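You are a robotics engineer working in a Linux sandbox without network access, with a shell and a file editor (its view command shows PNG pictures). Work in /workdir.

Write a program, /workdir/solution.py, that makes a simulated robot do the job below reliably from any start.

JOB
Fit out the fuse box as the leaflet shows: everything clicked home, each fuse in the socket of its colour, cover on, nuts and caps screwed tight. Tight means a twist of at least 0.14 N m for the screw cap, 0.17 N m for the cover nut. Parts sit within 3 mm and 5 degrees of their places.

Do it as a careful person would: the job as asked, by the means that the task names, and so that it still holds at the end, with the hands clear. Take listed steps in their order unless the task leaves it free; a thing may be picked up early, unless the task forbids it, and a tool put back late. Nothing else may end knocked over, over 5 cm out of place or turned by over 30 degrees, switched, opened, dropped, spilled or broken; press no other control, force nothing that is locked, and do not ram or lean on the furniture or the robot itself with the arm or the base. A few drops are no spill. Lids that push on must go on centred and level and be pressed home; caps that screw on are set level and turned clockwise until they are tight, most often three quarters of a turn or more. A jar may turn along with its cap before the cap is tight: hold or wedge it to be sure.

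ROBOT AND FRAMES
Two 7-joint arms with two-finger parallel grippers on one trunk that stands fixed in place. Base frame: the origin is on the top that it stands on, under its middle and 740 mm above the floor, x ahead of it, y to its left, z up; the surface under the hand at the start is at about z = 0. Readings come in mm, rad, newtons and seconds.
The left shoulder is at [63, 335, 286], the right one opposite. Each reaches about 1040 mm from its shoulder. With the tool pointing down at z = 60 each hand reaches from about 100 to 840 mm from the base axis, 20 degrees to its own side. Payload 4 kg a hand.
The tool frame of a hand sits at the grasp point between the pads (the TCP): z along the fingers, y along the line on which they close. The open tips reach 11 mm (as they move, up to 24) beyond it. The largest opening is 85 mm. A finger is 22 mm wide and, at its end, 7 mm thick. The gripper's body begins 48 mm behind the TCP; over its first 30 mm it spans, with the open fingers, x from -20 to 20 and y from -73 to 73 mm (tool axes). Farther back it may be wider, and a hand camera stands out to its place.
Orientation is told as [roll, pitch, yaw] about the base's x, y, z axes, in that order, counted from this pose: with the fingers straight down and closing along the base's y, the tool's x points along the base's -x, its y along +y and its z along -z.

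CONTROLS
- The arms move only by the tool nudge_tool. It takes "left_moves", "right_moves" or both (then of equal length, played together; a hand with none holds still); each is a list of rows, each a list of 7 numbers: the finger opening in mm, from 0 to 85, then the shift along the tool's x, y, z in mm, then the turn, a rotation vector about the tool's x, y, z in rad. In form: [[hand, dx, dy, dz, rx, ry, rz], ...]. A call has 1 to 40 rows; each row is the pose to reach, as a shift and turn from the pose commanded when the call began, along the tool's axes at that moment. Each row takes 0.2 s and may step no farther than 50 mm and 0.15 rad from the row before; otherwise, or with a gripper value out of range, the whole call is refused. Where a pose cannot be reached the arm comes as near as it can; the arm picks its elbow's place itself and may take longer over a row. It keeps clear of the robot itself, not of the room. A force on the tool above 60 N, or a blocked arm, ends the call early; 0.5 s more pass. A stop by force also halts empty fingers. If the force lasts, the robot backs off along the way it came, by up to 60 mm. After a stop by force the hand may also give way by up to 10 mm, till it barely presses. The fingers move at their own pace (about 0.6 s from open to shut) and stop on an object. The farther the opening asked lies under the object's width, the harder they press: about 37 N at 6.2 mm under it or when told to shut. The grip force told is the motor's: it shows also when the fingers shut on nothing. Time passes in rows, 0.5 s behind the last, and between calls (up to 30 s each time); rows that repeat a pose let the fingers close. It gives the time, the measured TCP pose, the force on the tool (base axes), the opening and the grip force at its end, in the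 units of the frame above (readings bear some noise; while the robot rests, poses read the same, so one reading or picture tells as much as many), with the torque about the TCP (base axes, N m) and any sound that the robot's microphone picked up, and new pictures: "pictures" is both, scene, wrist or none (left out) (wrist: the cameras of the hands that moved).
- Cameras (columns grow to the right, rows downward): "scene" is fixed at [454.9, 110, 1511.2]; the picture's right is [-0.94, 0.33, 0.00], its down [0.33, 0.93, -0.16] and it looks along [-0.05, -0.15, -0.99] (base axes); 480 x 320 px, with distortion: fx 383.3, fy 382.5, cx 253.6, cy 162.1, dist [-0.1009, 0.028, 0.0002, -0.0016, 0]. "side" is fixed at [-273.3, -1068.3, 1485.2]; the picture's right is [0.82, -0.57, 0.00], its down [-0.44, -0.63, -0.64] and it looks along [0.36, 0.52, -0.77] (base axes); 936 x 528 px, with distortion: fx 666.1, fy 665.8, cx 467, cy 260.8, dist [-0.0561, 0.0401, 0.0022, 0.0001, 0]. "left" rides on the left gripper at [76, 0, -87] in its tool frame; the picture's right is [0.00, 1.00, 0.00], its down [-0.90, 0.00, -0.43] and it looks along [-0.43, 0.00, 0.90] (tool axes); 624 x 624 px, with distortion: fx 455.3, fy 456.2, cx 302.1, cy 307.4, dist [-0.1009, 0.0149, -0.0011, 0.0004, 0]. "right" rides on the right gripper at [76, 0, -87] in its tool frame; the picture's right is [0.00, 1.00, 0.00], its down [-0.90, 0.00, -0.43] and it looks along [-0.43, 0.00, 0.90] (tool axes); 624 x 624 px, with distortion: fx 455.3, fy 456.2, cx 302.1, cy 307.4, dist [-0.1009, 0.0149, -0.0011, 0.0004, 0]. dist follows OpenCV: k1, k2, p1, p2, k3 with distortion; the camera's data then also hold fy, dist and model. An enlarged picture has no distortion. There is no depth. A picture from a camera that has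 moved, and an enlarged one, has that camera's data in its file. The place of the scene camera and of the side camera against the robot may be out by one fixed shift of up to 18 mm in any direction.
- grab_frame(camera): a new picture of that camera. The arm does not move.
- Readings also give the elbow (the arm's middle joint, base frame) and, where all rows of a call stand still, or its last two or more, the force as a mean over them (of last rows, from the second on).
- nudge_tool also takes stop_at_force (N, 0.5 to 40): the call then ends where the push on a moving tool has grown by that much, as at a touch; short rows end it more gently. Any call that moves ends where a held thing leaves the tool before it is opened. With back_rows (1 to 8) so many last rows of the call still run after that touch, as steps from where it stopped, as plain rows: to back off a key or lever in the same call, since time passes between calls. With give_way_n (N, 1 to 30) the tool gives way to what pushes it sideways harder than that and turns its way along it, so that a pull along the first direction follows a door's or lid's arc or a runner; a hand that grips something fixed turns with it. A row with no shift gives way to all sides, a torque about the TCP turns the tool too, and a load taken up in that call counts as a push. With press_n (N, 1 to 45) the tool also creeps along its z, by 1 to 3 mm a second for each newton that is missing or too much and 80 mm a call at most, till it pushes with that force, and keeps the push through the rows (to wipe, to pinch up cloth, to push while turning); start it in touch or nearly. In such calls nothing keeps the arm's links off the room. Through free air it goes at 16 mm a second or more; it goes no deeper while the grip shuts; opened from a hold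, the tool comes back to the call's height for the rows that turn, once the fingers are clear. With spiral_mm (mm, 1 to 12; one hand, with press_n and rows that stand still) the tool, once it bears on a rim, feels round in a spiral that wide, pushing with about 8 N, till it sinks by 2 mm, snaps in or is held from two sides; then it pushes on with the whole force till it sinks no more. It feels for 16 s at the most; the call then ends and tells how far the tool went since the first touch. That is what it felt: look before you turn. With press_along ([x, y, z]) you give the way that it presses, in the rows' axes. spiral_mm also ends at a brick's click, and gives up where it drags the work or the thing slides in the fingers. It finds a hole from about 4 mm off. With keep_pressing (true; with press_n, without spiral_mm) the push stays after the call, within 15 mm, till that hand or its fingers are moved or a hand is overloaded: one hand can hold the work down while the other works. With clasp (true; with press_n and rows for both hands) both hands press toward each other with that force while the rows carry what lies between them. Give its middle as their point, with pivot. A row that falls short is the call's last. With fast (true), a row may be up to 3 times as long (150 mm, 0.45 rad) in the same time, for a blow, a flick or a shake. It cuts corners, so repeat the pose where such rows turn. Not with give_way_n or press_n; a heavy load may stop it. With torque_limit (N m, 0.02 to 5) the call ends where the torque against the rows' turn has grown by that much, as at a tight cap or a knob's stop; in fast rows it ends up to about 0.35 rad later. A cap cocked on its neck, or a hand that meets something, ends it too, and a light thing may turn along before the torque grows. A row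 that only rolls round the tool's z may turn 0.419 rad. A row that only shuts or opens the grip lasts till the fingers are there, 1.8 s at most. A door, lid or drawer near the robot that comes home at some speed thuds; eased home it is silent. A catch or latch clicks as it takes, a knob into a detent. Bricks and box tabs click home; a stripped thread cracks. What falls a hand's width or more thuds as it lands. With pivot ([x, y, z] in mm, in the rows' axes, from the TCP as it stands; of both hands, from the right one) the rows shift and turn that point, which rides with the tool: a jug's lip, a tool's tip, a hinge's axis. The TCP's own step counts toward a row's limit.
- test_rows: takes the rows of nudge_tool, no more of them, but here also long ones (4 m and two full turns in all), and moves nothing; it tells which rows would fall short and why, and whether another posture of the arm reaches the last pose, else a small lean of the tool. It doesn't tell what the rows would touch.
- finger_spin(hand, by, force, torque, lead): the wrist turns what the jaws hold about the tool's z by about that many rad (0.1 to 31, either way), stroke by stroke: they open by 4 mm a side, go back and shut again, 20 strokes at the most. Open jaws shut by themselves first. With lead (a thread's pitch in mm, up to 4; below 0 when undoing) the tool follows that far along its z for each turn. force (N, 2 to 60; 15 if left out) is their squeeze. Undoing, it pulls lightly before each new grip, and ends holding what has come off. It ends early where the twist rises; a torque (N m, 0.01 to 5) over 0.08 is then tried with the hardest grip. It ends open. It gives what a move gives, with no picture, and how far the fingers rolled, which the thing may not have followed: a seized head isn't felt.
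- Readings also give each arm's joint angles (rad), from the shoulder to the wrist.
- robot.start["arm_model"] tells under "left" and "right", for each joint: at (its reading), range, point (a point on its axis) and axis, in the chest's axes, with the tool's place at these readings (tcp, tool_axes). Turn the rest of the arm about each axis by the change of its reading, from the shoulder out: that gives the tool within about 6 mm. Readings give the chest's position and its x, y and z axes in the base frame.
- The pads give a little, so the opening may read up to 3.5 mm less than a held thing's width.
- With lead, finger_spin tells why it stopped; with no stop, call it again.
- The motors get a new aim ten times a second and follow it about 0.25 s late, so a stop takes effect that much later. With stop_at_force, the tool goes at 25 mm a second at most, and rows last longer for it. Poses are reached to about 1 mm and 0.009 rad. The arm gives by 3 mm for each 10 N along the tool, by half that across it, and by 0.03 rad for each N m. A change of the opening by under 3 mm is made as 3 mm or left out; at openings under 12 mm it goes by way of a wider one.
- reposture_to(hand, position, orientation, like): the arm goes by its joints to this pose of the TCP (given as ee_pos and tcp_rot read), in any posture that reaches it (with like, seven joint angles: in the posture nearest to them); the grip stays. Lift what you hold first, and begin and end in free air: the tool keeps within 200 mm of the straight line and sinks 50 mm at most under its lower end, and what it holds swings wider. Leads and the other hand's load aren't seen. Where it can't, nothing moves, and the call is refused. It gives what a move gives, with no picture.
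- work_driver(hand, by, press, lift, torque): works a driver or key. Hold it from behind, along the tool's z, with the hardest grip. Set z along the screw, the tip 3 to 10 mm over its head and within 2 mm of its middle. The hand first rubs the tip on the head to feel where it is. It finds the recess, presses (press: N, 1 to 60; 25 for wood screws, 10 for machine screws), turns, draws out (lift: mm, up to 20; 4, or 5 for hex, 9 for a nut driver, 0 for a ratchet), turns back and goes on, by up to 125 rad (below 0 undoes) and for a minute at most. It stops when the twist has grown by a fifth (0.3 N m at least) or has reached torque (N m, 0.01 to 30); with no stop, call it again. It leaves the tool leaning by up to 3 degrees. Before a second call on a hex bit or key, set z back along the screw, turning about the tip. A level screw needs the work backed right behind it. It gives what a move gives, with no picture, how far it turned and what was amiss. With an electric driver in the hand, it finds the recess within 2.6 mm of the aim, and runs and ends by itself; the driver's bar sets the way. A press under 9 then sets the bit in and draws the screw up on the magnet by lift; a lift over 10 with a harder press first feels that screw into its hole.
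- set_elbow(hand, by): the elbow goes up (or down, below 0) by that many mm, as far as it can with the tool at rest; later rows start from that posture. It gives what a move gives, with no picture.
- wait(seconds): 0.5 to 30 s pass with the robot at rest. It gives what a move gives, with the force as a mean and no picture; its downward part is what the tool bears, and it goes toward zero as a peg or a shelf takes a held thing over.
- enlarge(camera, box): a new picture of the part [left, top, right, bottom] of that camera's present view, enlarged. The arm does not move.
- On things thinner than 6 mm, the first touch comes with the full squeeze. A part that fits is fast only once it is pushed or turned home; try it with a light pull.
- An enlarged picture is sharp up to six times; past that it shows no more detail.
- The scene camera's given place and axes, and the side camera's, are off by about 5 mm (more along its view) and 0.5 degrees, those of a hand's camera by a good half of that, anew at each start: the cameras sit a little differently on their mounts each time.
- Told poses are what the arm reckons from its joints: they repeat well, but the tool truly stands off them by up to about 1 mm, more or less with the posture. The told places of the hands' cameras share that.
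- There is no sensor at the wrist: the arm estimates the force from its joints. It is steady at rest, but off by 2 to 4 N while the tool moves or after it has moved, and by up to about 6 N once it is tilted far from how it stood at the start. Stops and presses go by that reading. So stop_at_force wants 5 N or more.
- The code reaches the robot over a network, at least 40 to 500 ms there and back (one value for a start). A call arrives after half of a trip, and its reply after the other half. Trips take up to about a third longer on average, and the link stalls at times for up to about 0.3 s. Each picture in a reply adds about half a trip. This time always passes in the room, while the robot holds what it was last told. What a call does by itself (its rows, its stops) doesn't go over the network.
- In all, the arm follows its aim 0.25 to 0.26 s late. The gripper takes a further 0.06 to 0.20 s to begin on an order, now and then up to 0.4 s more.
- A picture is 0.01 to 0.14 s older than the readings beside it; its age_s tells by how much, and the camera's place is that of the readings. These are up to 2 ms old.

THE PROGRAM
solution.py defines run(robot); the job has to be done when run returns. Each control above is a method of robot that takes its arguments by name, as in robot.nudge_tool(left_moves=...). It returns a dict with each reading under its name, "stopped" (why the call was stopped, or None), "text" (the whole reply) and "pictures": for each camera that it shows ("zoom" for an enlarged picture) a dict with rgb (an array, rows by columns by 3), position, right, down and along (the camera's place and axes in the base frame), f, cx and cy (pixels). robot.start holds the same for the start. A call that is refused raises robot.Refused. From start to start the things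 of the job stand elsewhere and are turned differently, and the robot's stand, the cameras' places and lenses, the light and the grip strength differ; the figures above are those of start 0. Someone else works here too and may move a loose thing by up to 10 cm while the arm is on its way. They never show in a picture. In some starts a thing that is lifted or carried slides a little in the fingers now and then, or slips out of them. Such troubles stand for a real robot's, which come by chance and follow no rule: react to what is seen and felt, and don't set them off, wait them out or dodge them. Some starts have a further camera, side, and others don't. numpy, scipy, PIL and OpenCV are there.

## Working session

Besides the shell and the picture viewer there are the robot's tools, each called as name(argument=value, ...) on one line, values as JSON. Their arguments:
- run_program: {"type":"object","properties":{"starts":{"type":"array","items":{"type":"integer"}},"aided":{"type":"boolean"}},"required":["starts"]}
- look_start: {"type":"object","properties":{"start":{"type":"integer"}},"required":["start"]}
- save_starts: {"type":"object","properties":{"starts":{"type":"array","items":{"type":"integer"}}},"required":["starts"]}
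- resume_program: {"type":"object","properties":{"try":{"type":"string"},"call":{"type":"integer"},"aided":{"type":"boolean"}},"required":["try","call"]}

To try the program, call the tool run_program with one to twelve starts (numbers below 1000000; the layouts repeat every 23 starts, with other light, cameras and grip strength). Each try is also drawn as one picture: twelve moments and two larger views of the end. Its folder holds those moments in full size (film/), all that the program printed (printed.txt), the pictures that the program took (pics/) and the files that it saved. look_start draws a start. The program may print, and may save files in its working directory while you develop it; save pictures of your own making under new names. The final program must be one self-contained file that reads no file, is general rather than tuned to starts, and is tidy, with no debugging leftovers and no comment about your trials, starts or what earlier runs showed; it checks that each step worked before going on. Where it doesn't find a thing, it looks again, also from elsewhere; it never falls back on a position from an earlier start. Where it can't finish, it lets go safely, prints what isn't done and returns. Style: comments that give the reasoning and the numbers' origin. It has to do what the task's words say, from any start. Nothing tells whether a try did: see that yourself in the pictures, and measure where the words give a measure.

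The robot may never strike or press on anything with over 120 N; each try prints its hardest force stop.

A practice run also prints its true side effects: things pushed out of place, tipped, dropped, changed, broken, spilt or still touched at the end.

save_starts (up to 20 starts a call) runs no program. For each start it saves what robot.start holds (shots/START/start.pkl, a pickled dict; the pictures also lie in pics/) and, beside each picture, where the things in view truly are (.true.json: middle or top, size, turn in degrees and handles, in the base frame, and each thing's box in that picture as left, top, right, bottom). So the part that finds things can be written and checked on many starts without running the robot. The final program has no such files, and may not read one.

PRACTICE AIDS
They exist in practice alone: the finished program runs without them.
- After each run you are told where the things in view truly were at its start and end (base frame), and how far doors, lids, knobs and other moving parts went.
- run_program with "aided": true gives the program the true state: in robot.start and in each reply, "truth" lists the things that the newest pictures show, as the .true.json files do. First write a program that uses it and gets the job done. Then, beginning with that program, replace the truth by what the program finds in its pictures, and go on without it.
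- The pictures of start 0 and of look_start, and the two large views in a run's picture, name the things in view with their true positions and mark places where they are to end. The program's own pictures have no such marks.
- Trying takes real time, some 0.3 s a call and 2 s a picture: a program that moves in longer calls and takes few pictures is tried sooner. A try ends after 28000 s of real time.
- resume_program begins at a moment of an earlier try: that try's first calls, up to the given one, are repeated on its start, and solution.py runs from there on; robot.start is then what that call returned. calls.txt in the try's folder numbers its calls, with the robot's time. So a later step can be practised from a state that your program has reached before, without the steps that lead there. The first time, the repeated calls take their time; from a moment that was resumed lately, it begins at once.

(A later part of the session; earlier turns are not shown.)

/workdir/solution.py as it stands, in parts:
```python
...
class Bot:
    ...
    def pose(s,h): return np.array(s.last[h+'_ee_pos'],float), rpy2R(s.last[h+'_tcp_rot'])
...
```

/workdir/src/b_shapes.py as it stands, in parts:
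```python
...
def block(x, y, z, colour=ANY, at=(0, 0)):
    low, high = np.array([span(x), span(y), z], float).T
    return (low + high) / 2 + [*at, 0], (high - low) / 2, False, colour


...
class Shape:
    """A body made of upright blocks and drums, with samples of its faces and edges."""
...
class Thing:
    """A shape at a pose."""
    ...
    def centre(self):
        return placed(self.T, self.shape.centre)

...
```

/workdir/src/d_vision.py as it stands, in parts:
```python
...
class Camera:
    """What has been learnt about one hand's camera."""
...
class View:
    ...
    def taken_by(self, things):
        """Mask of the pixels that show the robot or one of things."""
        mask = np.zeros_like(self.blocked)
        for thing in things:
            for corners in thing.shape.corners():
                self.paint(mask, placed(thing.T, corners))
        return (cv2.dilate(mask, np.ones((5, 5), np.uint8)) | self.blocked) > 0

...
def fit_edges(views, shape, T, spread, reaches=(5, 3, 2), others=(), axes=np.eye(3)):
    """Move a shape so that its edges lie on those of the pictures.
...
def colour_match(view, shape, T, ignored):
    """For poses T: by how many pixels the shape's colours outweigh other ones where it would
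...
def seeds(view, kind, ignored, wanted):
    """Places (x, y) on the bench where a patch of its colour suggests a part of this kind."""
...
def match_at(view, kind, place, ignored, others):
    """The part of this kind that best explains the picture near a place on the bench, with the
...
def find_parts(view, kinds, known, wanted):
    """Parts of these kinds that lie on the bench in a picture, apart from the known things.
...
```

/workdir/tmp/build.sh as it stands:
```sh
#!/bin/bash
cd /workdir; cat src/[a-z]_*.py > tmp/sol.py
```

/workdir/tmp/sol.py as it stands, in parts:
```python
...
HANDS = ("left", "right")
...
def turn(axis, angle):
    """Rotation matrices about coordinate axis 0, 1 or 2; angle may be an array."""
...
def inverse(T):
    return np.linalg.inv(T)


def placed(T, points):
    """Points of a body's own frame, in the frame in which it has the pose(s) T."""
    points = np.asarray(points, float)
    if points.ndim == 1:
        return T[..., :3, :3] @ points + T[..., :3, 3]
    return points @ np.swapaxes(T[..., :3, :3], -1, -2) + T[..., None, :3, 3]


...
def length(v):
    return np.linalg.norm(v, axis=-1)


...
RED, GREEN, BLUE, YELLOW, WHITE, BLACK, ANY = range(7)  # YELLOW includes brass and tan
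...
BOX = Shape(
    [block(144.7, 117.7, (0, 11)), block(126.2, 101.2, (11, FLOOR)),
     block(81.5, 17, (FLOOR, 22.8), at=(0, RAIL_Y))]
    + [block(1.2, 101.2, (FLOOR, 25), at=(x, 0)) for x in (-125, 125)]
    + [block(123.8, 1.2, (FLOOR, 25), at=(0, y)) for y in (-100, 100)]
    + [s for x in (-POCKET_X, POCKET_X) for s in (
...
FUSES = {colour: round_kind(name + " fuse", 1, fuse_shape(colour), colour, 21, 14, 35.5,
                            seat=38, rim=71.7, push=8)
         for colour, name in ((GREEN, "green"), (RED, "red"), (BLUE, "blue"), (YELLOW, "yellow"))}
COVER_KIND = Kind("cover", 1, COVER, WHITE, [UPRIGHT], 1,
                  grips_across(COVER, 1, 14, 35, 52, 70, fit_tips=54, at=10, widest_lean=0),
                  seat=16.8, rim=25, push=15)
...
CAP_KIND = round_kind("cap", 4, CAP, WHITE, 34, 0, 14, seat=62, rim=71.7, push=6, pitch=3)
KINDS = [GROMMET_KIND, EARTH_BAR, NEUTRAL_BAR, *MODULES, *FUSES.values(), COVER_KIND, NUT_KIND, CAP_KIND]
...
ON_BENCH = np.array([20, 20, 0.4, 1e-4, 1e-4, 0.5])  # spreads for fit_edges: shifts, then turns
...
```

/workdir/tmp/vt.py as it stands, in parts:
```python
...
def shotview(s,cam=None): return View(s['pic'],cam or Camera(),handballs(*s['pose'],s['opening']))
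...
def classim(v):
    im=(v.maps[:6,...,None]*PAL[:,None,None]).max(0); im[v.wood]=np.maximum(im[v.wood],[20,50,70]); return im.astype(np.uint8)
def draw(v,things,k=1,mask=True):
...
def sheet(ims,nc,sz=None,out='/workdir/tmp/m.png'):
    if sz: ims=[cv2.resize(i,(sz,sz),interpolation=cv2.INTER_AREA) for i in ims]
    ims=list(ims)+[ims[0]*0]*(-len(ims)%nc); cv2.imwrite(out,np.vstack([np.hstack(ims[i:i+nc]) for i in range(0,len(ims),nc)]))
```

View /workdir/start0/pics/000_side.png

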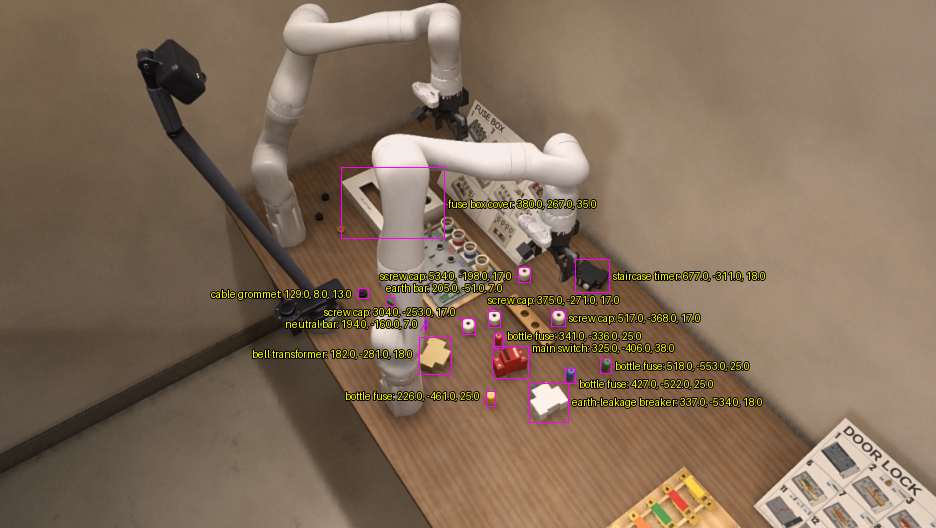

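View /workdir/tmp/scenes0.png

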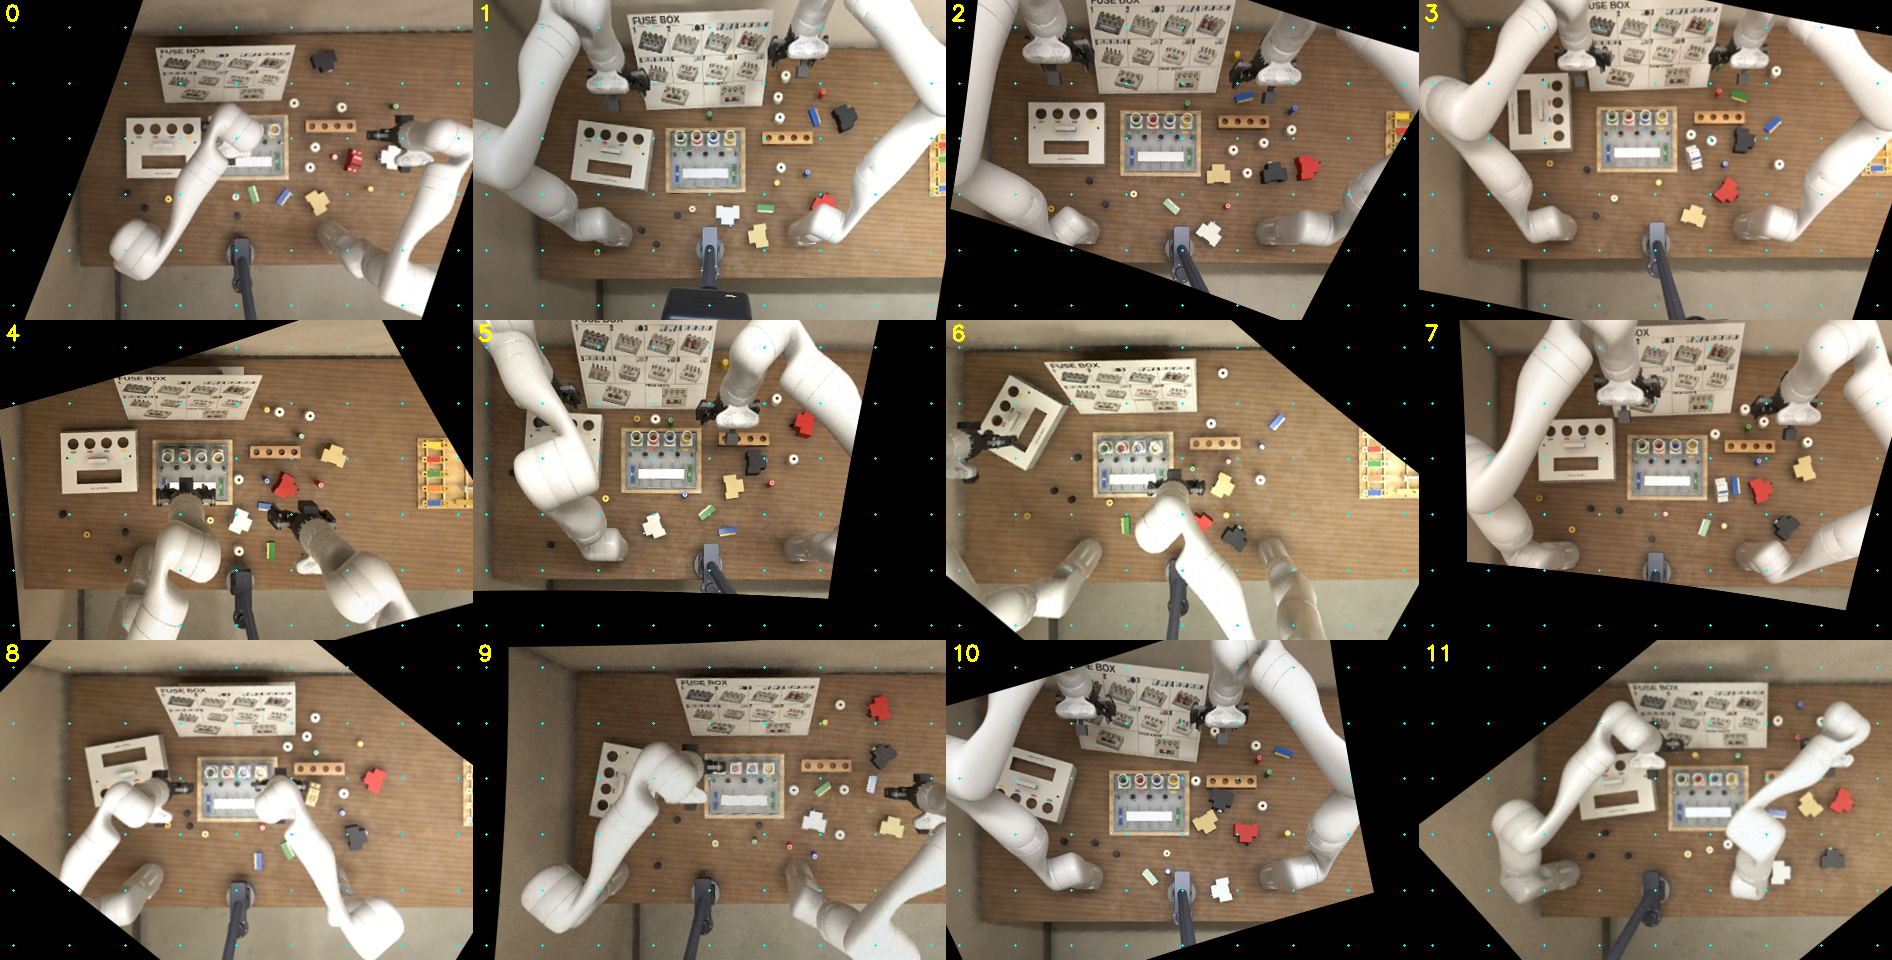

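```bash
cd /workdir; cat > tmp/truthall.py <<'E'
import json,glob,numpy as np,pickle
def truth(n):
    out={}
    for f in glob.glob(f'/workdir/shots/{n}/pics/*.true.json'):
        for t in json.load(open(f))['things']: out[(t['name'],tuple(t['centre']))]=t
    return list(out.values())
if __name__=='__main__':
    for n in range(23):
        T=truth(n); st=pickle.load(open(f'/workdir/shots/{n}/start.pkl','rb'))
        print(n,list(st['pictures']),len(T),' '.join('%s(%d,%d%s)'%(''.join(w[0] for w in t['name'].split()),*t['centre'][:2],'L' if t['tilt']>10 else '') for t in sorted(T,key=lambda t:t['name'])), 'cov yaw',[t['yaw'] for t in T if 'cover' in t['name']])
E
python3 tmp/truthall.py
```

```text
0 ['scene', 'right', 'left', 'side'] 16 bt(182,-281L) bf(518,-553) bf(341,-336) bf(427,-522) bf(226,-461) cg(129,8) eb(205,-51L) eb(337,-534L) fbc(380,267) ms(325,-406) nb(194,-160L) sc(534,-198) sc(304,-253) sc(375,-271) sc(517,-368) st(677,-311L) cov yaw [-90.0]
1 ['scene', 'right', 'left', 'side'] 16 bt(47,-171L) bf(477,-1) bf(552,-402) bf(270,-346) bf(234,-238) cg(73,250) eb(149,-202L) eb(118,-64L) fbc(334,345) ms(162,-415L) nb(480,-383L) sc(470,-251) sc(543,-245) sc(291,-255) sc(618,-273) st(473,-492L) cov yaw [-98.0]
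2 ['scene', 'right', 'left', 'side'] 16 bt(262,-138L) bf(504,-26) bf(148,-168) bf(489,-400) bf(676,-199) cg(131,395) eb(149,25L) eb(59,-114L) fbc(397,393) ms(289,-464L) nb(542,-236L) sc(266,-241) sc(419,-396) sc(347,-191) sc(373,-299) st(273,-337L) cov yaw [-90.0]
3 ['scene', 'right', 'left', 'side'] 16 bt(99,-137L) bf(629,-226) bf(533,-223) bf(279,-244) bf(215,-10) cg(267,245) eb(528,-305L) eb(303,-135) fbc(462,406) ms(181,-260L) nb(426,-428L) sc(386,-127) sc(364,-201) sc(280,-441) sc(610,-430) st(365,-321L) cov yaw [-178.0]
4 ['scene', 'right', 'left', 'side'] 16 bt(441,-336L) bf(510,-215) bf(340,-281) bf(355,-93) bf(602,-94) cg(62,432) eb(92,-117L) eb(203,-11L) fbc(420,493) ms(325,-172L) nb(250,-103L) sc(354,2) sc(594,-143) sc(102,1) sc(579,-251) st(198,-265L) cov yaw [-88.0]
5 ['scene', 'right', 'left', 'side'] 16 bt(278,-92L) bf(506,133) bf(288,-222) bf(246,83) bf(710,-58) cg(153,465) eb(189,1L) eb(133,198L) fbc(424,510) ms(507,-339L) nb(120,-75L) sc(516,186) sc(705,-193) sc(375,-304) sc(590,-244) st(366,-177L) cov yaw [-93.0]
6 ['scene', 'right', 'left', 'side'] 16 bt(299,-158L) bf(365,-49) bf(389,-175) bf(439,-292) bf(201,-166) cg(252,387) eb(155,194L) eb(150,76L) fbc(531,555) ms(164,-65L) nb(523,-354L) sc(320,-288) sc(300,-43) sc(521,-116) sc(699,-159) st(117,-202L) cov yaw [-30.0]
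7 ['scene', 'right', 'left', 'side'] 16 bt(367,-519L) bf(512,-320) bf(205,-30) bf(392,-357) bf(164,-236) cg(218,138) eb(159,-170L) eb(290,-226) fbc(428,284) ms(295,-376L) nb(311,-283L) sc(491,-205) sc(464,-533) sc(536,-378) sc(580,-311) st(166,-456L) cov yaw [-88.0]
8 ['scene', 'right', 'left', 'side'] 16 bt(362,-255) bf(509,-267) bf(246,-79) bf(297,-359) bf(540,-423) cg(252,412) eb(155,-166L) eb(334,-181) fbc(444,398) ms(412,-469L) nb(115,-61L) sc(632,-265) sc(363,-366) sc(566,-235) sc(530,-167) st(207,-416L) cov yaw [100.0]
9 ['scene', 'right', 'left', 'side'] 16 bt(234,-664L) bf(183,-173) bf(165,-296) bf(132,-385) bf(604,-421) cg(253,107) eb(365,-420L) eb(257,-388L) fbc(383,277) ms(653,-614L) nb(383,-597L) sc(364,-493) sc(668,-478) sc(362,-313) sc(203,-478) st(491,-629L) cov yaw [-11.0]
10 ['scene', 'right', 'left', 'side'] 16 bt(248,-89L) bf(426,-308) bf(475,-273) bf(76,48) bf(210,-374) cg(187,423) eb(58,113L) eb(9,-136L) fbc(385,532) ms(209,-230L) nb(509,-370L) sc(399,-51) sc(310,-289) sc(576,-119) sc(525,-266) st(328,-141L) cov yaw [74.0]
11 ['scene', 'right', 'left', 'side'] 16 bt(294,-545L) bf(473,-294) bf(537,-505) bf(653,-515) bf(476,-143) cg(202,187) eb(186,-360L) eb(59,-448L) fbc(371,140) ms(306,-670L) nb(268,-434L) sc(600,-436) sc(596,-591) sc(160,-256) sc(460,-687) st(109,-629L) cov yaw [-83.0]
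12 ['scene', 'right', 'left', 'side'] 16 bt(286,-176L) bf(522,-267) bf(365,-345) bf(406,-532) bf(383,-393) cg(101,124) eb(172,-170L) eb(165,15L) fbc(463,426) ms(594,-374L) nb(196,-80L) sc(510,-95) sc(651,-244) sc(321,-259) sc(344,-515) st(209,-339L) cov yaw [20.0]
13 ['scene', 'right', 'left', 'side'] 16 bt(602,-267L) bf(211,-188) bf(540,-444) bf(169,-172) bf(265,-239) cg(220,455) eb(435,-485L) eb(337,-246L) fbc(470,364) ms(340,-345L) nb(535,-361L) sc(175,-92) sc(517,-275) sc(510,-494) sc(157,-326) st(333,-496L) cov yaw [-1.0]
14 ['scene', 'right', 'left', 'side'] 16 bt(197,-246L) bf(228,-384) bf(184,-329) bf(532,-353) bf(530,-158) cg(185,-9) eb(179,-474L) eb(310,-360L) fbc(539,285) ms(654,-519L) nb(296,-532L) sc(284,-465) sc(614,-435) sc(222,-558) sc(426,-620) st(304,-624L) cov yaw [-22.0]
15 ['scene', 'right', 'left', 'side'] 16 bt(315,-303L) bf(129,32) bf(475,0) bf(125,-67) bf(278,-86) cg(458,337) eb(164,275L) eb(116,-173L) fbc(418,571) ms(617,-104L) nb(196,149L) sc(485,-357) sc(229,-101) sc(522,-256) sc(603,-286) st(353,-61L) cov yaw [97.0]
16 ['scene', 'right', 'left', 'side'] 16 bt(172,-228L) bf(468,45) bf(483,-146) bf(357,-264) bf(463,-225) cg(72,426) eb(277,20L) eb(76,188L) fbc(328,601) ms(250,-108L) nb(284,-242L) sc(549,-68) sc(355,-207) sc(439,-303) sc(45,-74) st(133,35L) cov yaw [159.0]
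17 ['scene', 'right', 'left', 'side'] 16 bt(138,-20L) bf(268,-141) bf(523,27) bf(533,-90) bf(504,-40) cg(169,332) eb(349,-234L) eb(81,-162L) fbc(488,558) ms(367,-90L) nb(218,-232L) sc(261,-40) sc(316,-322) sc(666,-121) sc(487,-266) st(604,-294L) cov yaw [152.0]
18 ['scene', 'right', 'left', 'side'] 16 bt(128,-150L) bf(381,-25) bf(170,-269) bf(333,-234) bf(223,-6) cg(188,326) eb(343,-385L) eb(164,63L) fbc(414,462) ms(337,-112L) nb(277,-213L) sc(525,-120) sc(589,-152) sc(628,-88) sc(498,-272) st(600,-301L) cov yaw [-95.0]
19 ['scene', 'right', 'left', 'side'] 16 bt(352,-377L) bf(242,-221) bf(329,-275) bf(353,-225) bf(383,-271) cg(132,178) eb(171,-264L) eb(157,-393L) fbc(491,370) ms(557,-310L) nb(500,-202L) sc(125,-163) sc(316,-538) sc(682,-294) sc(598,-477) st(420,-524L) cov yaw [70.0]
20 ['scene', 'right', 'left', 'side'] 16 bt(400,-678L) bf(309,-629) bf(139,-403) bf(-32,-379) bf(382,-471) cg(-100,-71) eb(-29,-256L) eb(227,-419L) fbc(271,212) ms(127,-509) nb(-33,-541L) sc(358,-362) sc(517,-461) sc(225,-673) sc(226,-546) st(133,-682L) cov yaw [-71.0]
21 ['scene', 'right', 'left', 'side'] 16 bt(330,-194) bf(599,-430) bf(474,-445) bf(508,-57) bf(191,-2) cg(178,107) eb(121,-98L) eb(189,-343L) fbc(373,406) ms(332,-406L) nb(363,-116L) sc(133,-14) sc(231,-109) sc(534,-194) sc(537,-312) st(311,-287L) cov yaw [-98.0]
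22 ['scene', 'right', 'left', 'side'] 16 bt(152,-26L) bf(510,86) bf(211,75) bf(182,-208) bf(505,154) cg(251,695) eb(184,158L) eb(309,-123L) fbc(415,502) ms(338,-247L) nb(565,-127L) sc(175,-143) sc(656,-95) sc(537,-266) sc(464,-356) st(631,-312L) cov yaw [-99.0]
```

```bash
cd /workdir; cat runs/007_start1/solution.py | tail -32; cat > tmp/t4.py <<'E'
from vt import *
for n in (1,20):
    S=pickle.load(open(f'/workdir/runs/007_start{n}/shots.pkl','rb')); print(list(S))
    cams={h:Camera() for h in HANDS}; V={k:shotview(s,cams[s['hand']]) for k,s in S.items() if s['pic']['rgb'].shape[0]==624 and 'dist' in s['pic']}
    B=[b for b in map(find_box,V.values()) if b is not None][0]
    leaf=Thing(Shape([block(225,(0,60),(0,350))]),B@pose((0,175,0),turn(0,-0.515)))
    rack=Thing(Shape([block((202,382),(48,95),(0,25))]),B)
    ims=[]
    for k,v in V.items():
        t=time.time()
        def wanted(P):
            L=placed(inverse(B),P); return (L[:,0]>-600)&(L[:,0]<780)&(L[:,1]>-432)&(L[:,1]<400)
        parts=find_parts(v,KINDS,[Thing(BOX,B),leaf,rack],wanted)
        print(n,k,'%.1fs'%(time.time()-t),[(p.kind.name[:7],*p.centre.round().astype(int).tolist(),round(float(p.quality),2)) for p in parts])
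        ims.append(draw(v,parts+[leaf,rack]))
    sheet(ims[:9],3,out='/workdir/tmp/m%d.png'%n)
E
tmp/build.sh; cd tmp; python3 t4.py
```

```text
            t=np.linspace(0,1,n+1)[:,None]; pts,_,Rs=K.fk(q0+(q1-q0)*t); P=pts[:,7]
            P=P+(1-t)*(p0-P[0])+t*(p-P[-1]); Rs[-1]=R; Rs[0]=Ra
            return P,Rs
        for n in range(1,200):
            P,Rs=path(n); rv=Rot.from_matrix(Ra.T@Rs).as_rotvec()
            if np.linalg.norm(np.diff(P,axis=0),axis=1).max()<48*speed and Rot.from_matrix(Rs[:-1].transpose(0,2,1)@Rs[1:]).magnitude().max()<0.13*speed and np.abs(q1-q0).max()/n<0.5: break
        if speed>1: k['fast']=True
        s.play(h,P[1:],Rs[1:],**k); s.log(h,'move n=%d dq=%.2f'%(n,np.abs(s.q(h)-q1).max())); return s.last
    def keep(s,h,tag,pic=None):
        pic=pic or s.last['pictures'][h]; s.shots[tag]=dict(pic=pic,hand=h,pose=s.pose(h),q=s.q(h),opening=s.last[h+'_opening'],allq={a:s.q(a) for a in s.K}); pickle.dump(s.shots,open('shots.pkl','wb'))
    def zoom(s,h,size,tag):
        z=s.r.enlarge(camera=h,box=[302-size//2,307-size//2,302+size//2,307+size//2])['pictures']['zoom']; s.keep(h,tag,z)
def run(robot):
    b=Bot(robot)
    for h in('left','right'):
        p,R=b.pose(h); p[2]=420; d=p[:2]-b.K[h].S[:2]; az=np.arctan2(d[1],d[0])
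        yaw=az+np.pi+(-2.4 if b.q(h)[6]*b.K[h].sg[6]<0 else 2.4)
        c=[(abs(b.ik(h,p,rpy2R([0,0,y]))[6]-b.q(h)[6]),y) for y in(az+np.pi+2.4,az+np.pi-2.4) if b.ik(h,p,rpy2R([0,0,y])) is not None]
        b.rep(h,p,rpy2R([0,0,min(c)[1]]))
    def view(h,xy,tag,turn=0,H=620,lean=0):
        p,R=campose([*xy,0],H,b.natural(h,xy)+turn,lean)
        if b.move(h,p,R,speed=2,pictures='wrist'): b.keep(h,tag)
    view('right',(430,-580),'R2')
    view('right',(200,-560),'R4')
    view('right',(400,-260),'R1')
    view('right',(150,-120),'R3')
    view('right',(400,-450),'R5')
    view('left',(330,30),'L1')
    view('left',(150,120),'L3')
    view('left',(430,330),'L2')
    view('left',(250,330),'L4',1.57)
    view('left',(250,330),'L5',-1.57)
['R2', 'R4', 'R1', 'R3', 'R5', 'L1', 'L3', 'L2']
1 R2 2.6s [('main sw', 157, -412, 18, 1.0), ('timer', 472, -491, 18, 0.85), ('neutral', 479, -381, 7, 0.81), ('cap', 620, -270, 17, 0.77), ('cap', 289, -250, 17, 0.73), ('yellow ', 228, -229, 25, 0.81), ('blue fu', 266, -339, 25, 0.85), ('red fus', 552, -400, 25, 0.57)]
1 R4 5.2s [('timer', 475, -491, 18, 1.0), ('main sw', 161, -413, 18, 0.81), ('earth b', 149, -197, 7, 0.96), ('neutral', 477, -384, 7, 0.61), ('yellow ', 235, -230, 25, 0.93), ('blue fu', 272, -340, 25, 0.91), ('nut', 73, -161, 6, 0.52)]
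1 R1 5.1s [('timer', 471, -496, 18, 0.98), ('main sw', 156, -417, 18, 0.9), ('bell tr', 41, -169, 18, 0.84), ('earth b', 144, -201, 7, 0.98), ('neutral', 478, -385, 7, 0.92), ('cap', 468, -252, 17, 0.72), ('cap', 619, -275, 17, 0.72), ('cap', 542, -246, 17, 0.69), ('cap', 288, -255, 17, 0.63), ('yellow ', 227, -237, 25, 0.87), ('blue fu', 266, -346, 25, 0.62), ('green f', 476, -1, 25, 0.73)]
1 R3 9.4s [('earth-l', 115, -65, 18, 0.97), ('main sw', 158, -422, 18, 0.89), ('bell tr', 44, -173, 18, 0.8), ('neutral', 481, -390, 7, 0.89), ('cap', 472, -257, 17, 0.75), ('cap', 290, -260, 17, 0.71), ('nut', 147, 64, 6, 0.91), ('grommet', 72, 250, 13, 0.9), ('grommet', 124, 117, 13, 0.85), ('grommet', 19, 196, 13, 0.89), ('yellow ', 233, -244, 25, 0.74), ('grommet', -40, -18, 13, 0.54)]
1 R5 4.2s [('main sw', 157, -414, 18, 0.94), ('timer', 471, -493, 18, 0.93), ('earth b', 146, -199, 7, 0.94), ('neutral', 480, -383, 7, 0.93), ('cap', 620, -273, 17, 0.76), ('cap', 543, -244, 17, 0.8), ('cap', 469, -250, 17, 0.73), ('cap', 289, -252, 17, 0.73), ('yellow ', 229, -233, 25, 0.92), ('red fus', 552, -402, 25, 0.56), ('blue fu', 268, -344, 25, 0.62)]
1 L1 8.4s [('bell tr', 44, -170, 18, 0.82), ('earth-l', 115, -62, 18, 0.69), ('earth b', 147, -201, 7, 0.93), ('cap', 542, -244, 17, 0.74), ('cap', 469, -251, 17, 0.74), ('cap', 289, -255, 17, 0.7), ('nut', 145, 66, 6, 0.86), ('grommet', 71, 252, 13, 0.9), ('red fus', 181, -416, 10, 0.66), ('yellow ', 231, -240, 25, 0.76), ('grommet', 124, 120, 13, 0.81), ('grommet', 19, 198, 13, 0.86), ('blue fu', 268, -349, 25, 0.76)]
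1 L3 12.7s [('earth-l', 116, -62, 18, 0.87), ('bell tr', 45, -170, 18, 0.8), ('earth b', 147, -201, 7, 0.97), ('yellow ', 234, -241, 25, 0.85), ('grommet', 71, 252, 13, 0.77), ('grommet', 125, 121, 13, 0.75), ('grommet', 19, 198, 13, 0.64)]
1 L2 6.6s [('earth-l', 55, 302, 38, 0.53), ('grommet', 71, 251, 13, 0.85), ('grommet', 125, 118, 13, 0.89), ('grommet', 19, 196, 13, 0.89)]
['R2', 'R4', 'R1', 'R3', 'R5', 'L1', 'L3', 'L2']
20 R2 4.2s [('earth-l', 226, -416, 18, 0.77), ('bell tr', 400, -675, 18, 0.73), ('main sw', 129, -507, 41, 0.63), ('cap', 358, -358, 17, 0.72), ('cap', 224, -670, 17, 0.7), ('neutral', -26, -537, 13, 0.74), ('cap', 517, -458, 17, 0.66), ('cap', 225, -543, 17, 0.57), ('yellow ', 381, -466, 25, 0.65), ('red fus', 139, -400, 25, 0.58)]
20 R4 6.8s [('earth-l', 227, -416, 18, 0.93), ('timer', 132, -680, 18, 0.84), ('bell tr', 401, -675, 18, 0.77), ('main sw', 126, -506, 38, 0.73), ('neutral', -34, -538, 7, 0.87), ('cap', 519, -458, 17, 0.77), ('cap', 225, -543, 17, 0.71), ('yellow ', 384, -467, 25, 0.88), ('cap', 225, -670, 17, 0.6), ('blue fu', -34, -375, 25, 0.72), ('red fus', 138, -400, 25, 0.52)]
20 R1 4.9s [('earth-l', 225, -417, 18, 0.77), ('nut', 59, -150, 6, 0.89), ('cap', 357, -359, 17, 0.62), ('yellow ', 381, -471, 25, 0.84), ('green f', -18, -248, 10, 0.69), ('grommet', 22, -101, 13, 0.88), ('red fus', 158, -517, 25, 0.59), ('red fus', 137, -401, 25, 0.68), ('red fus', 92, -497, 25, 0.53), ('red fus', 111, -538, 10, 0.51)]
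20 R3 11.2s [('main sw', 126, -509, 38, 0.93), ('earth b', -31, -254, 7, 0.97), ('cap', 224, -547, 17, 0.75), ('nut', 60, -152, 6, 0.97), ('nut', 163, 27, 6, 0.85), ('grommet', 21, -101, 13, 0.84), ('grommet', -102, -69, 13, 0.88), ('grommet', -96, 110, 13, 0.83), ('grommet', -150, 30, 13, 0.56)]
20 R5 4.7s [('earth-l', 226, -416, 18, 0.88), ('bell tr', 400, -676, 18, 0.76), ('neutral', -35, -538, 7, 0.97), ('main sw', 129, -506, 41, 0.56), ('cap', 224, -544, 17, 0.68), ('cap', 517, -458, 17, 0.66), ('cap', 358, -359, 17, 0.62), ('cap', 224, -671, 17, 0.71), ('nut', 380, -471, 6, 0.63), ('nut', 64, -151, 6, 0.6)]
20 L1 7.3s [('earth-l', 228, -422, 18, 0.91), ('cap', 360, -364, 17, 0.8), ('nut', 62, -157, 6, 0.94), ('grommet', 24, -105, 13, 0.89), ('nut', 164, 22, 6, 0.8), ('grommet', -91, 104, 13, 0.89)]
20 L3 7.7s [('cover', 271, 211, 35, 0.97), ('earth-l', 229, -422, 18, 0.89), ('cap', 361, -364, 17, 0.82), ('nut', 62, -156, 6, 0.91), ('red fus', 141, -406, 25, 0.92), ('nut', 164, 22, 6, 0.82), ('grommet', 24, -105, 13, 0.86), ('grommet', -97, -73, 13, 0.91), ('grommet', -91, 104, 13, 0.81)]
20 L2 6.7s [('nut', 62, -157, 6, 0.9), ('nut', 165, 22, 6, 0.9), ('grommet', 25, -104, 13, 0.9), ('grommet', -90, 105, 13, 0.81)]
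```

View /workdir/tmp/m1.png

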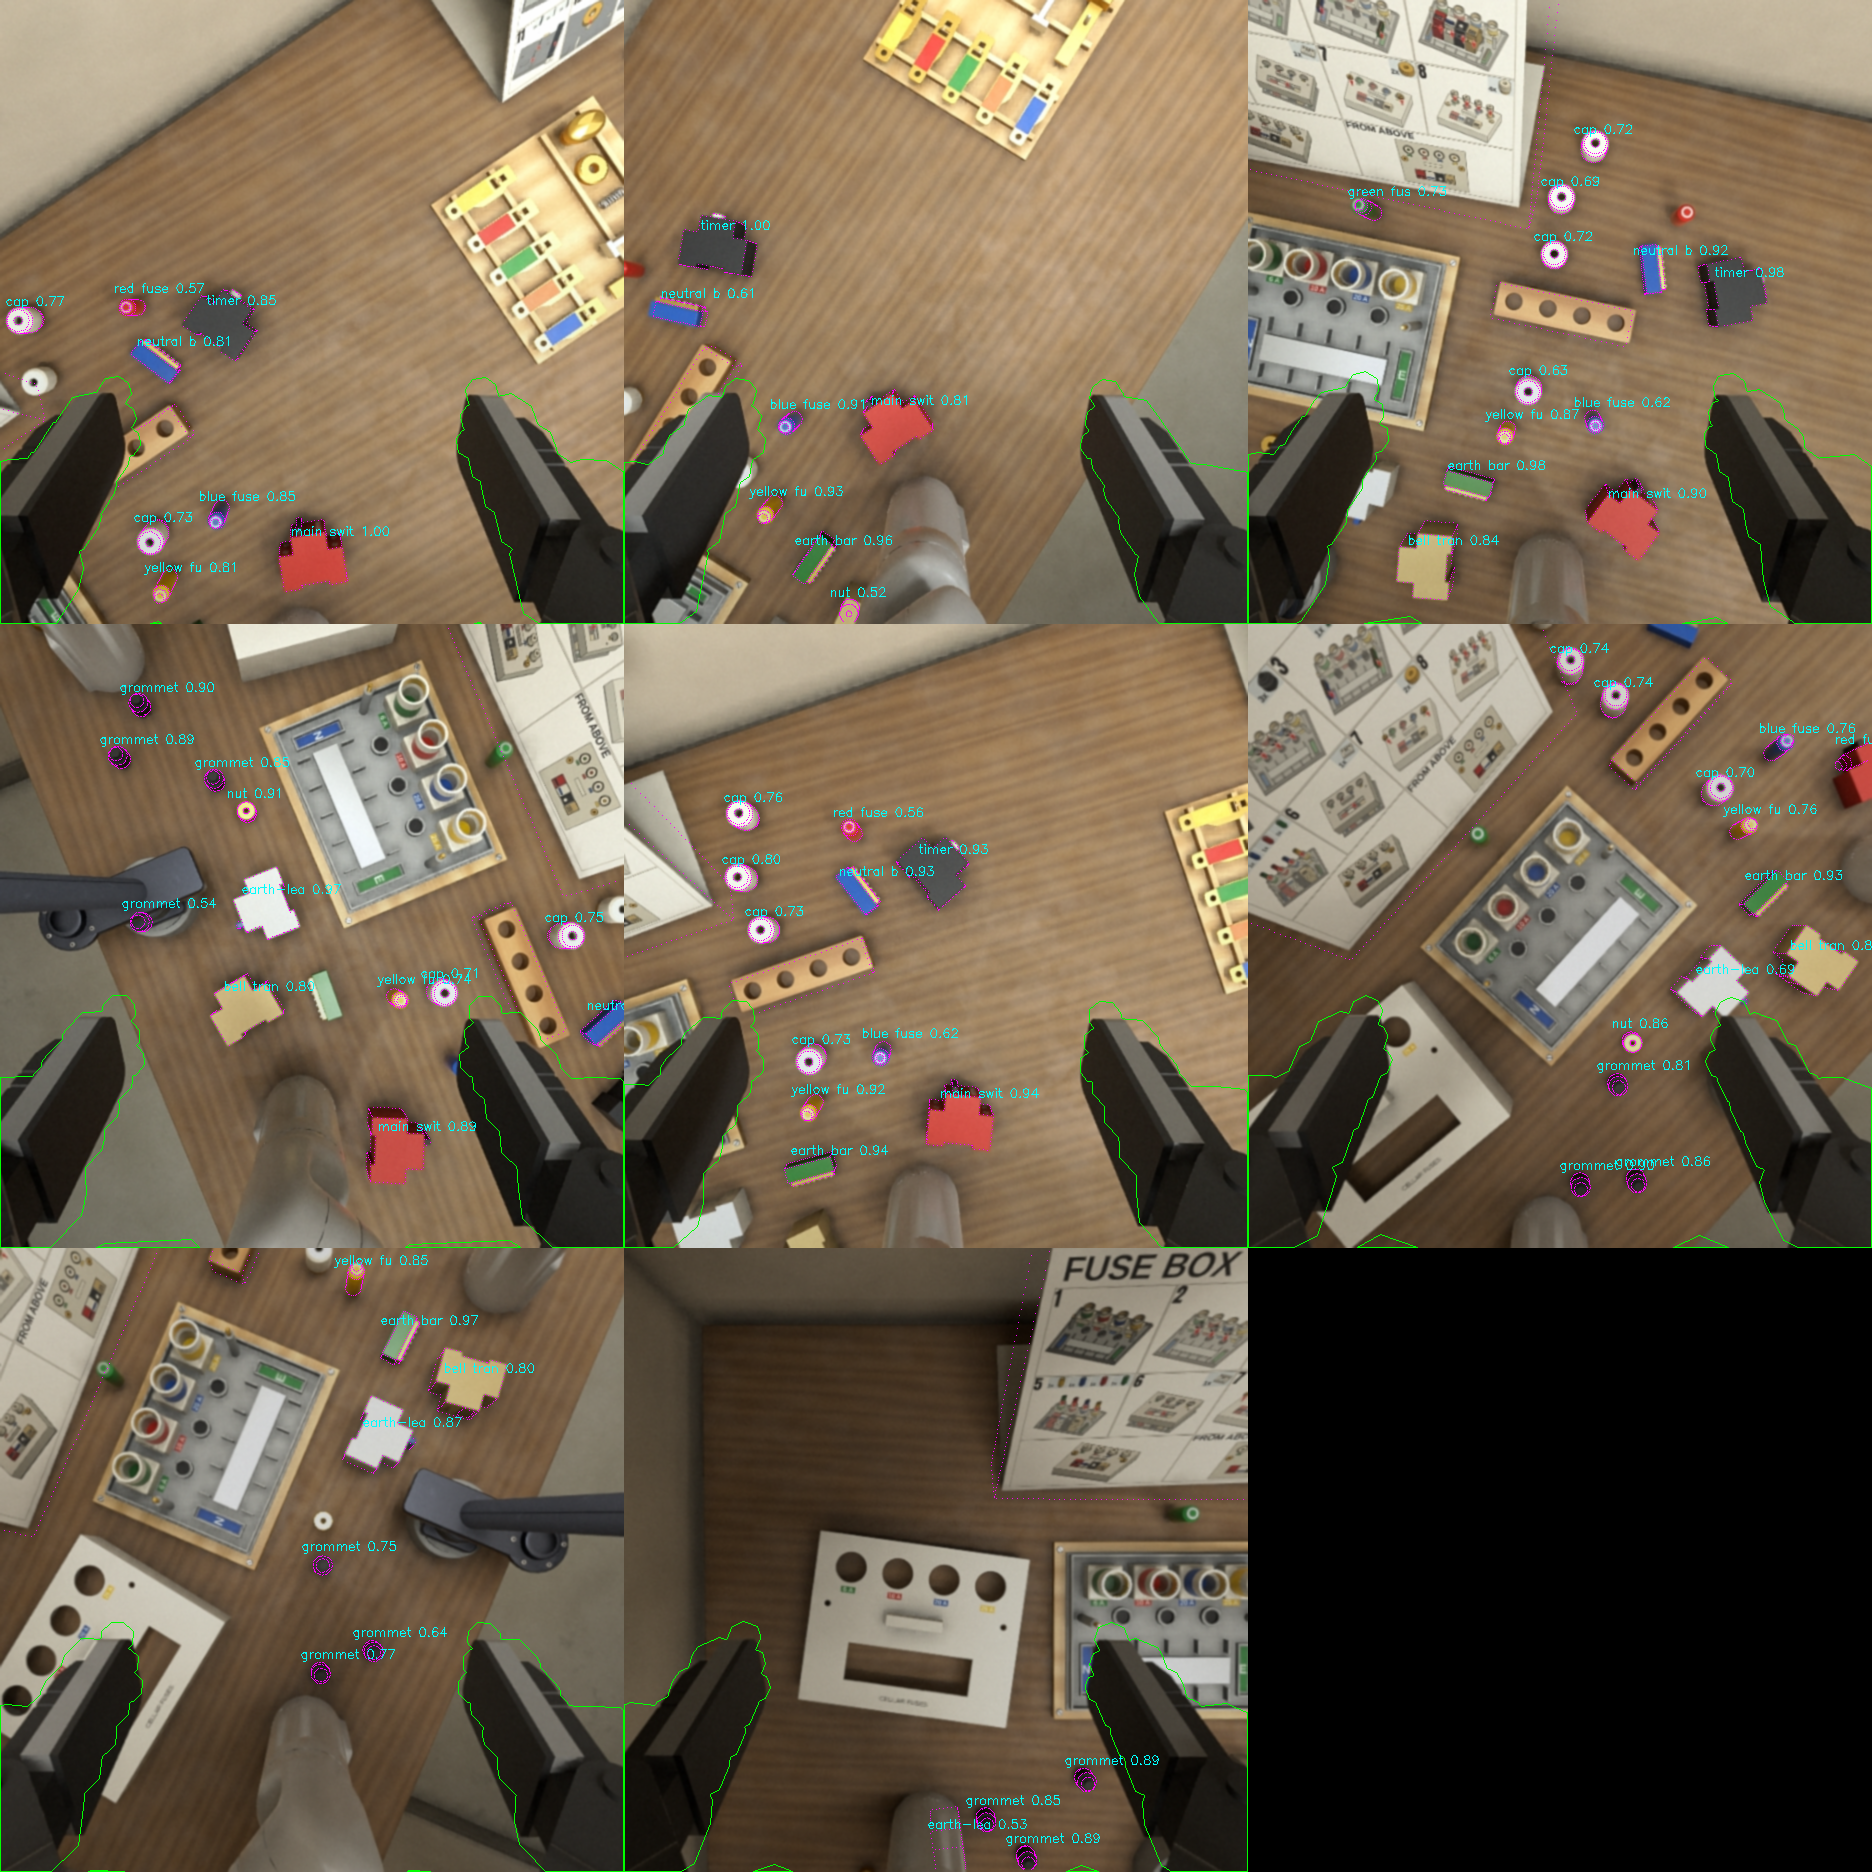

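```bash
cd /workdir/tmp; cat > t5.py <<'E'
from vt import *
S=pickle.load(open(f'/workdir/runs/007_start1/shots.pkl','rb'))
cams={h:Camera() for h in HANDS}; V={k:shotview(s,cams[s['hand']]) for k,s in S.items()}
sheet([classim(V[k]) for k in('L2','R1','L3')],3)
def rep(k,kind,xy,yaw=0):
    v=V[k]; ign=v.taken_by([])
    p,m=match_at(v,kind,np.array(xy,float),ign,[])
    T=pose([*xy,0],turn(2,yaw))
    T,sup=fit_edges([v],kind.shape,T,ON_BENCH,(5,3,2)); sc,j,w=colour_match(v,kind.shape,T,ign)
    print(k,kind,p and (p.centre,p.quality),'| true',T[:3,3],'sup %.2f ratio %.2f judged %.0f whole %.0f'%(sup,sc/j,j,w), 'seeds',[s.round() for s in seeds(v,kind,ign,lambda P:length(P[:,:2]-xy)<200)][:8])
rep('L2',COVER_KIND,(334,345),np.radians(-98)); rep('L1',COVER_KIND,(334,345),np.radians(-98))
for k in('R1','R2','R5'): rep(k,FUSES[RED],(552,-402))
for k in('R1','R3','L1','L2','L3'): rep(k,FUSES[GREEN],(477,-1))
for k in('R1','R3','L1'): rep(k,CAP_KIND,(290,-255))
E
python3 t5.py
```

```text
L2 cover (array([331.55, 346.49,  35.07]), np.float64(0.9881656804733728)) | true [331.55 346.5    0.07] sup 0.99 ratio 0.51 judged 34953 whole 34953 seeds [array([328., 344.])]
L1 cover (array([317.47, 346.06,  35.  ]), np.float64(0.0245920306934789)) | true [331.78 348.66   0.03] sup 0.92 ratio 0.40 judged 21522 whole 35955 seeds [array([292., 315.])]
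R1 red fuse (array([ 551.28, -403.99,   24.9 ]), np.float64(0.3174876659424559)) | true [ 551.26 -404.      0.  ] sup 0.92 ratio 0.19 judged 375 whole 375 seeds [array([ 555., -411.]), array([ 561., -416.])]
R2 red fuse (array([ 552.18, -399.81,   24.9 ]), np.float64(0.5730869207932874)) | true [ 552.18 -399.83   -0.  ] sup 0.90 ratio 0.30 judged 383 whole 383 seeds [array([ 554., -395.]), array([ 559., -387.])]
R5 red fuse (array([ 552.35, -402.04,   24.9 ]), np.float64(0.5266197758618222)) | true [ 552.33 -402.07    0.  ] sup 0.92 ratio 0.29 judged 358 whole 358 seeds [array([ 555., -401.]), array([ 561., -399.])]
R1 green fuse (array([476.18,  -0.76,  24.9 ]), np.float64(0.7430640040596194)) | true [476.75   1.28   0.  ] sup 0.84 ratio 0.05 judged 404 whole 404 seeds [array([478.,  10.]), array([389., 112.]), array([360., 108.]), array([297., -83.])]
R3 green fuse (array([482.96,  -2.09,  24.9 ]), np.float64(0.5206073544762148)) | true [479.77  -3.14   0.  ] sup 0.87 ratio 0.01 judged 427 whole 427 seeds [array([412., 116.]), array([397., 103.]), array([367., 102.]), array([495.,  -0.]), array([303., -91.])]
L1 green fuse (array([476.04,   0.7 ,  24.9 ]), np.float64(0.2575176504876674)) | true [476.1    0.61  -0.  ] sup 0.53 ratio 0.22 judged 353 whole 353 seeds [array([479.,  -0.]), array([485.,  -1.]), array([392., 110.]), array([359., 105.])]
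L2 green fuse (array([476.09,   0.72,  24.9 ]), np.float64(0.34388212502511784)) | true [476.68  -0.9   -0.  ] sup 0.79 ratio 0.03 judged 438 whole 438 seeds [array([477., -14.]), array([478., -26.]), array([384.,  82.]), array([358.,  98.])]
L3 green fuse (array([475.43,   2.33,  24.9 ]), np.float64(0.4673045433869257)) | true [477.21   1.22  -0.  ] sup 0.83 ratio -0.04 judged 431 whole 431 seeds [array([490.,  -4.]), array([300., -87.]), array([407., 104.]), array([386., 105.]), array([363., 105.])]
R1 cap (array([ 287.63, -254.86,   17.05]), np.float64(0.6535433070866141)) | true [ 287.63 -254.86    0.01] sup 0.64 ratio 0.85 judged 649 whole 649 seeds [array([ 228., -102.]), array([230., -77.]), array([ 256., -106.]), array([256., -71.]), array([ 283., -106.]), array([282., -71.]), array([ 311., -102.]), array([311., -75.])]
R3 cap (array([ 290.36, -259.88,   17.05]), np.float64(0.7164179104477612)) | true [ 290.36 -259.86    0.  ] sup 0.71 ratio 0.76 judged 694 whole 694 seeds [array([ 232., -107.]), array([232., -80.]), array([ 259., -110.]), array([259., -75.]), array([260., -62.]), array([ 286., -110.]), array([286., -75.]), array([286., -61.])]
L1 cap (array([ 289.31, -254.54,   17.04]), np.float64(0.7)) | true [ 289.3  -254.54   -0.01] sup 0.69 ratio 0.64 judged 743 whole 743 seeds [array([ 469., -256.]), array([ 286., -261.]), array([ 228., -100.]), array([229., -76.]), array([ 255., -104.]), array([255., -69.]), array([ 282., -104.]), array([282., -69.])]
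```

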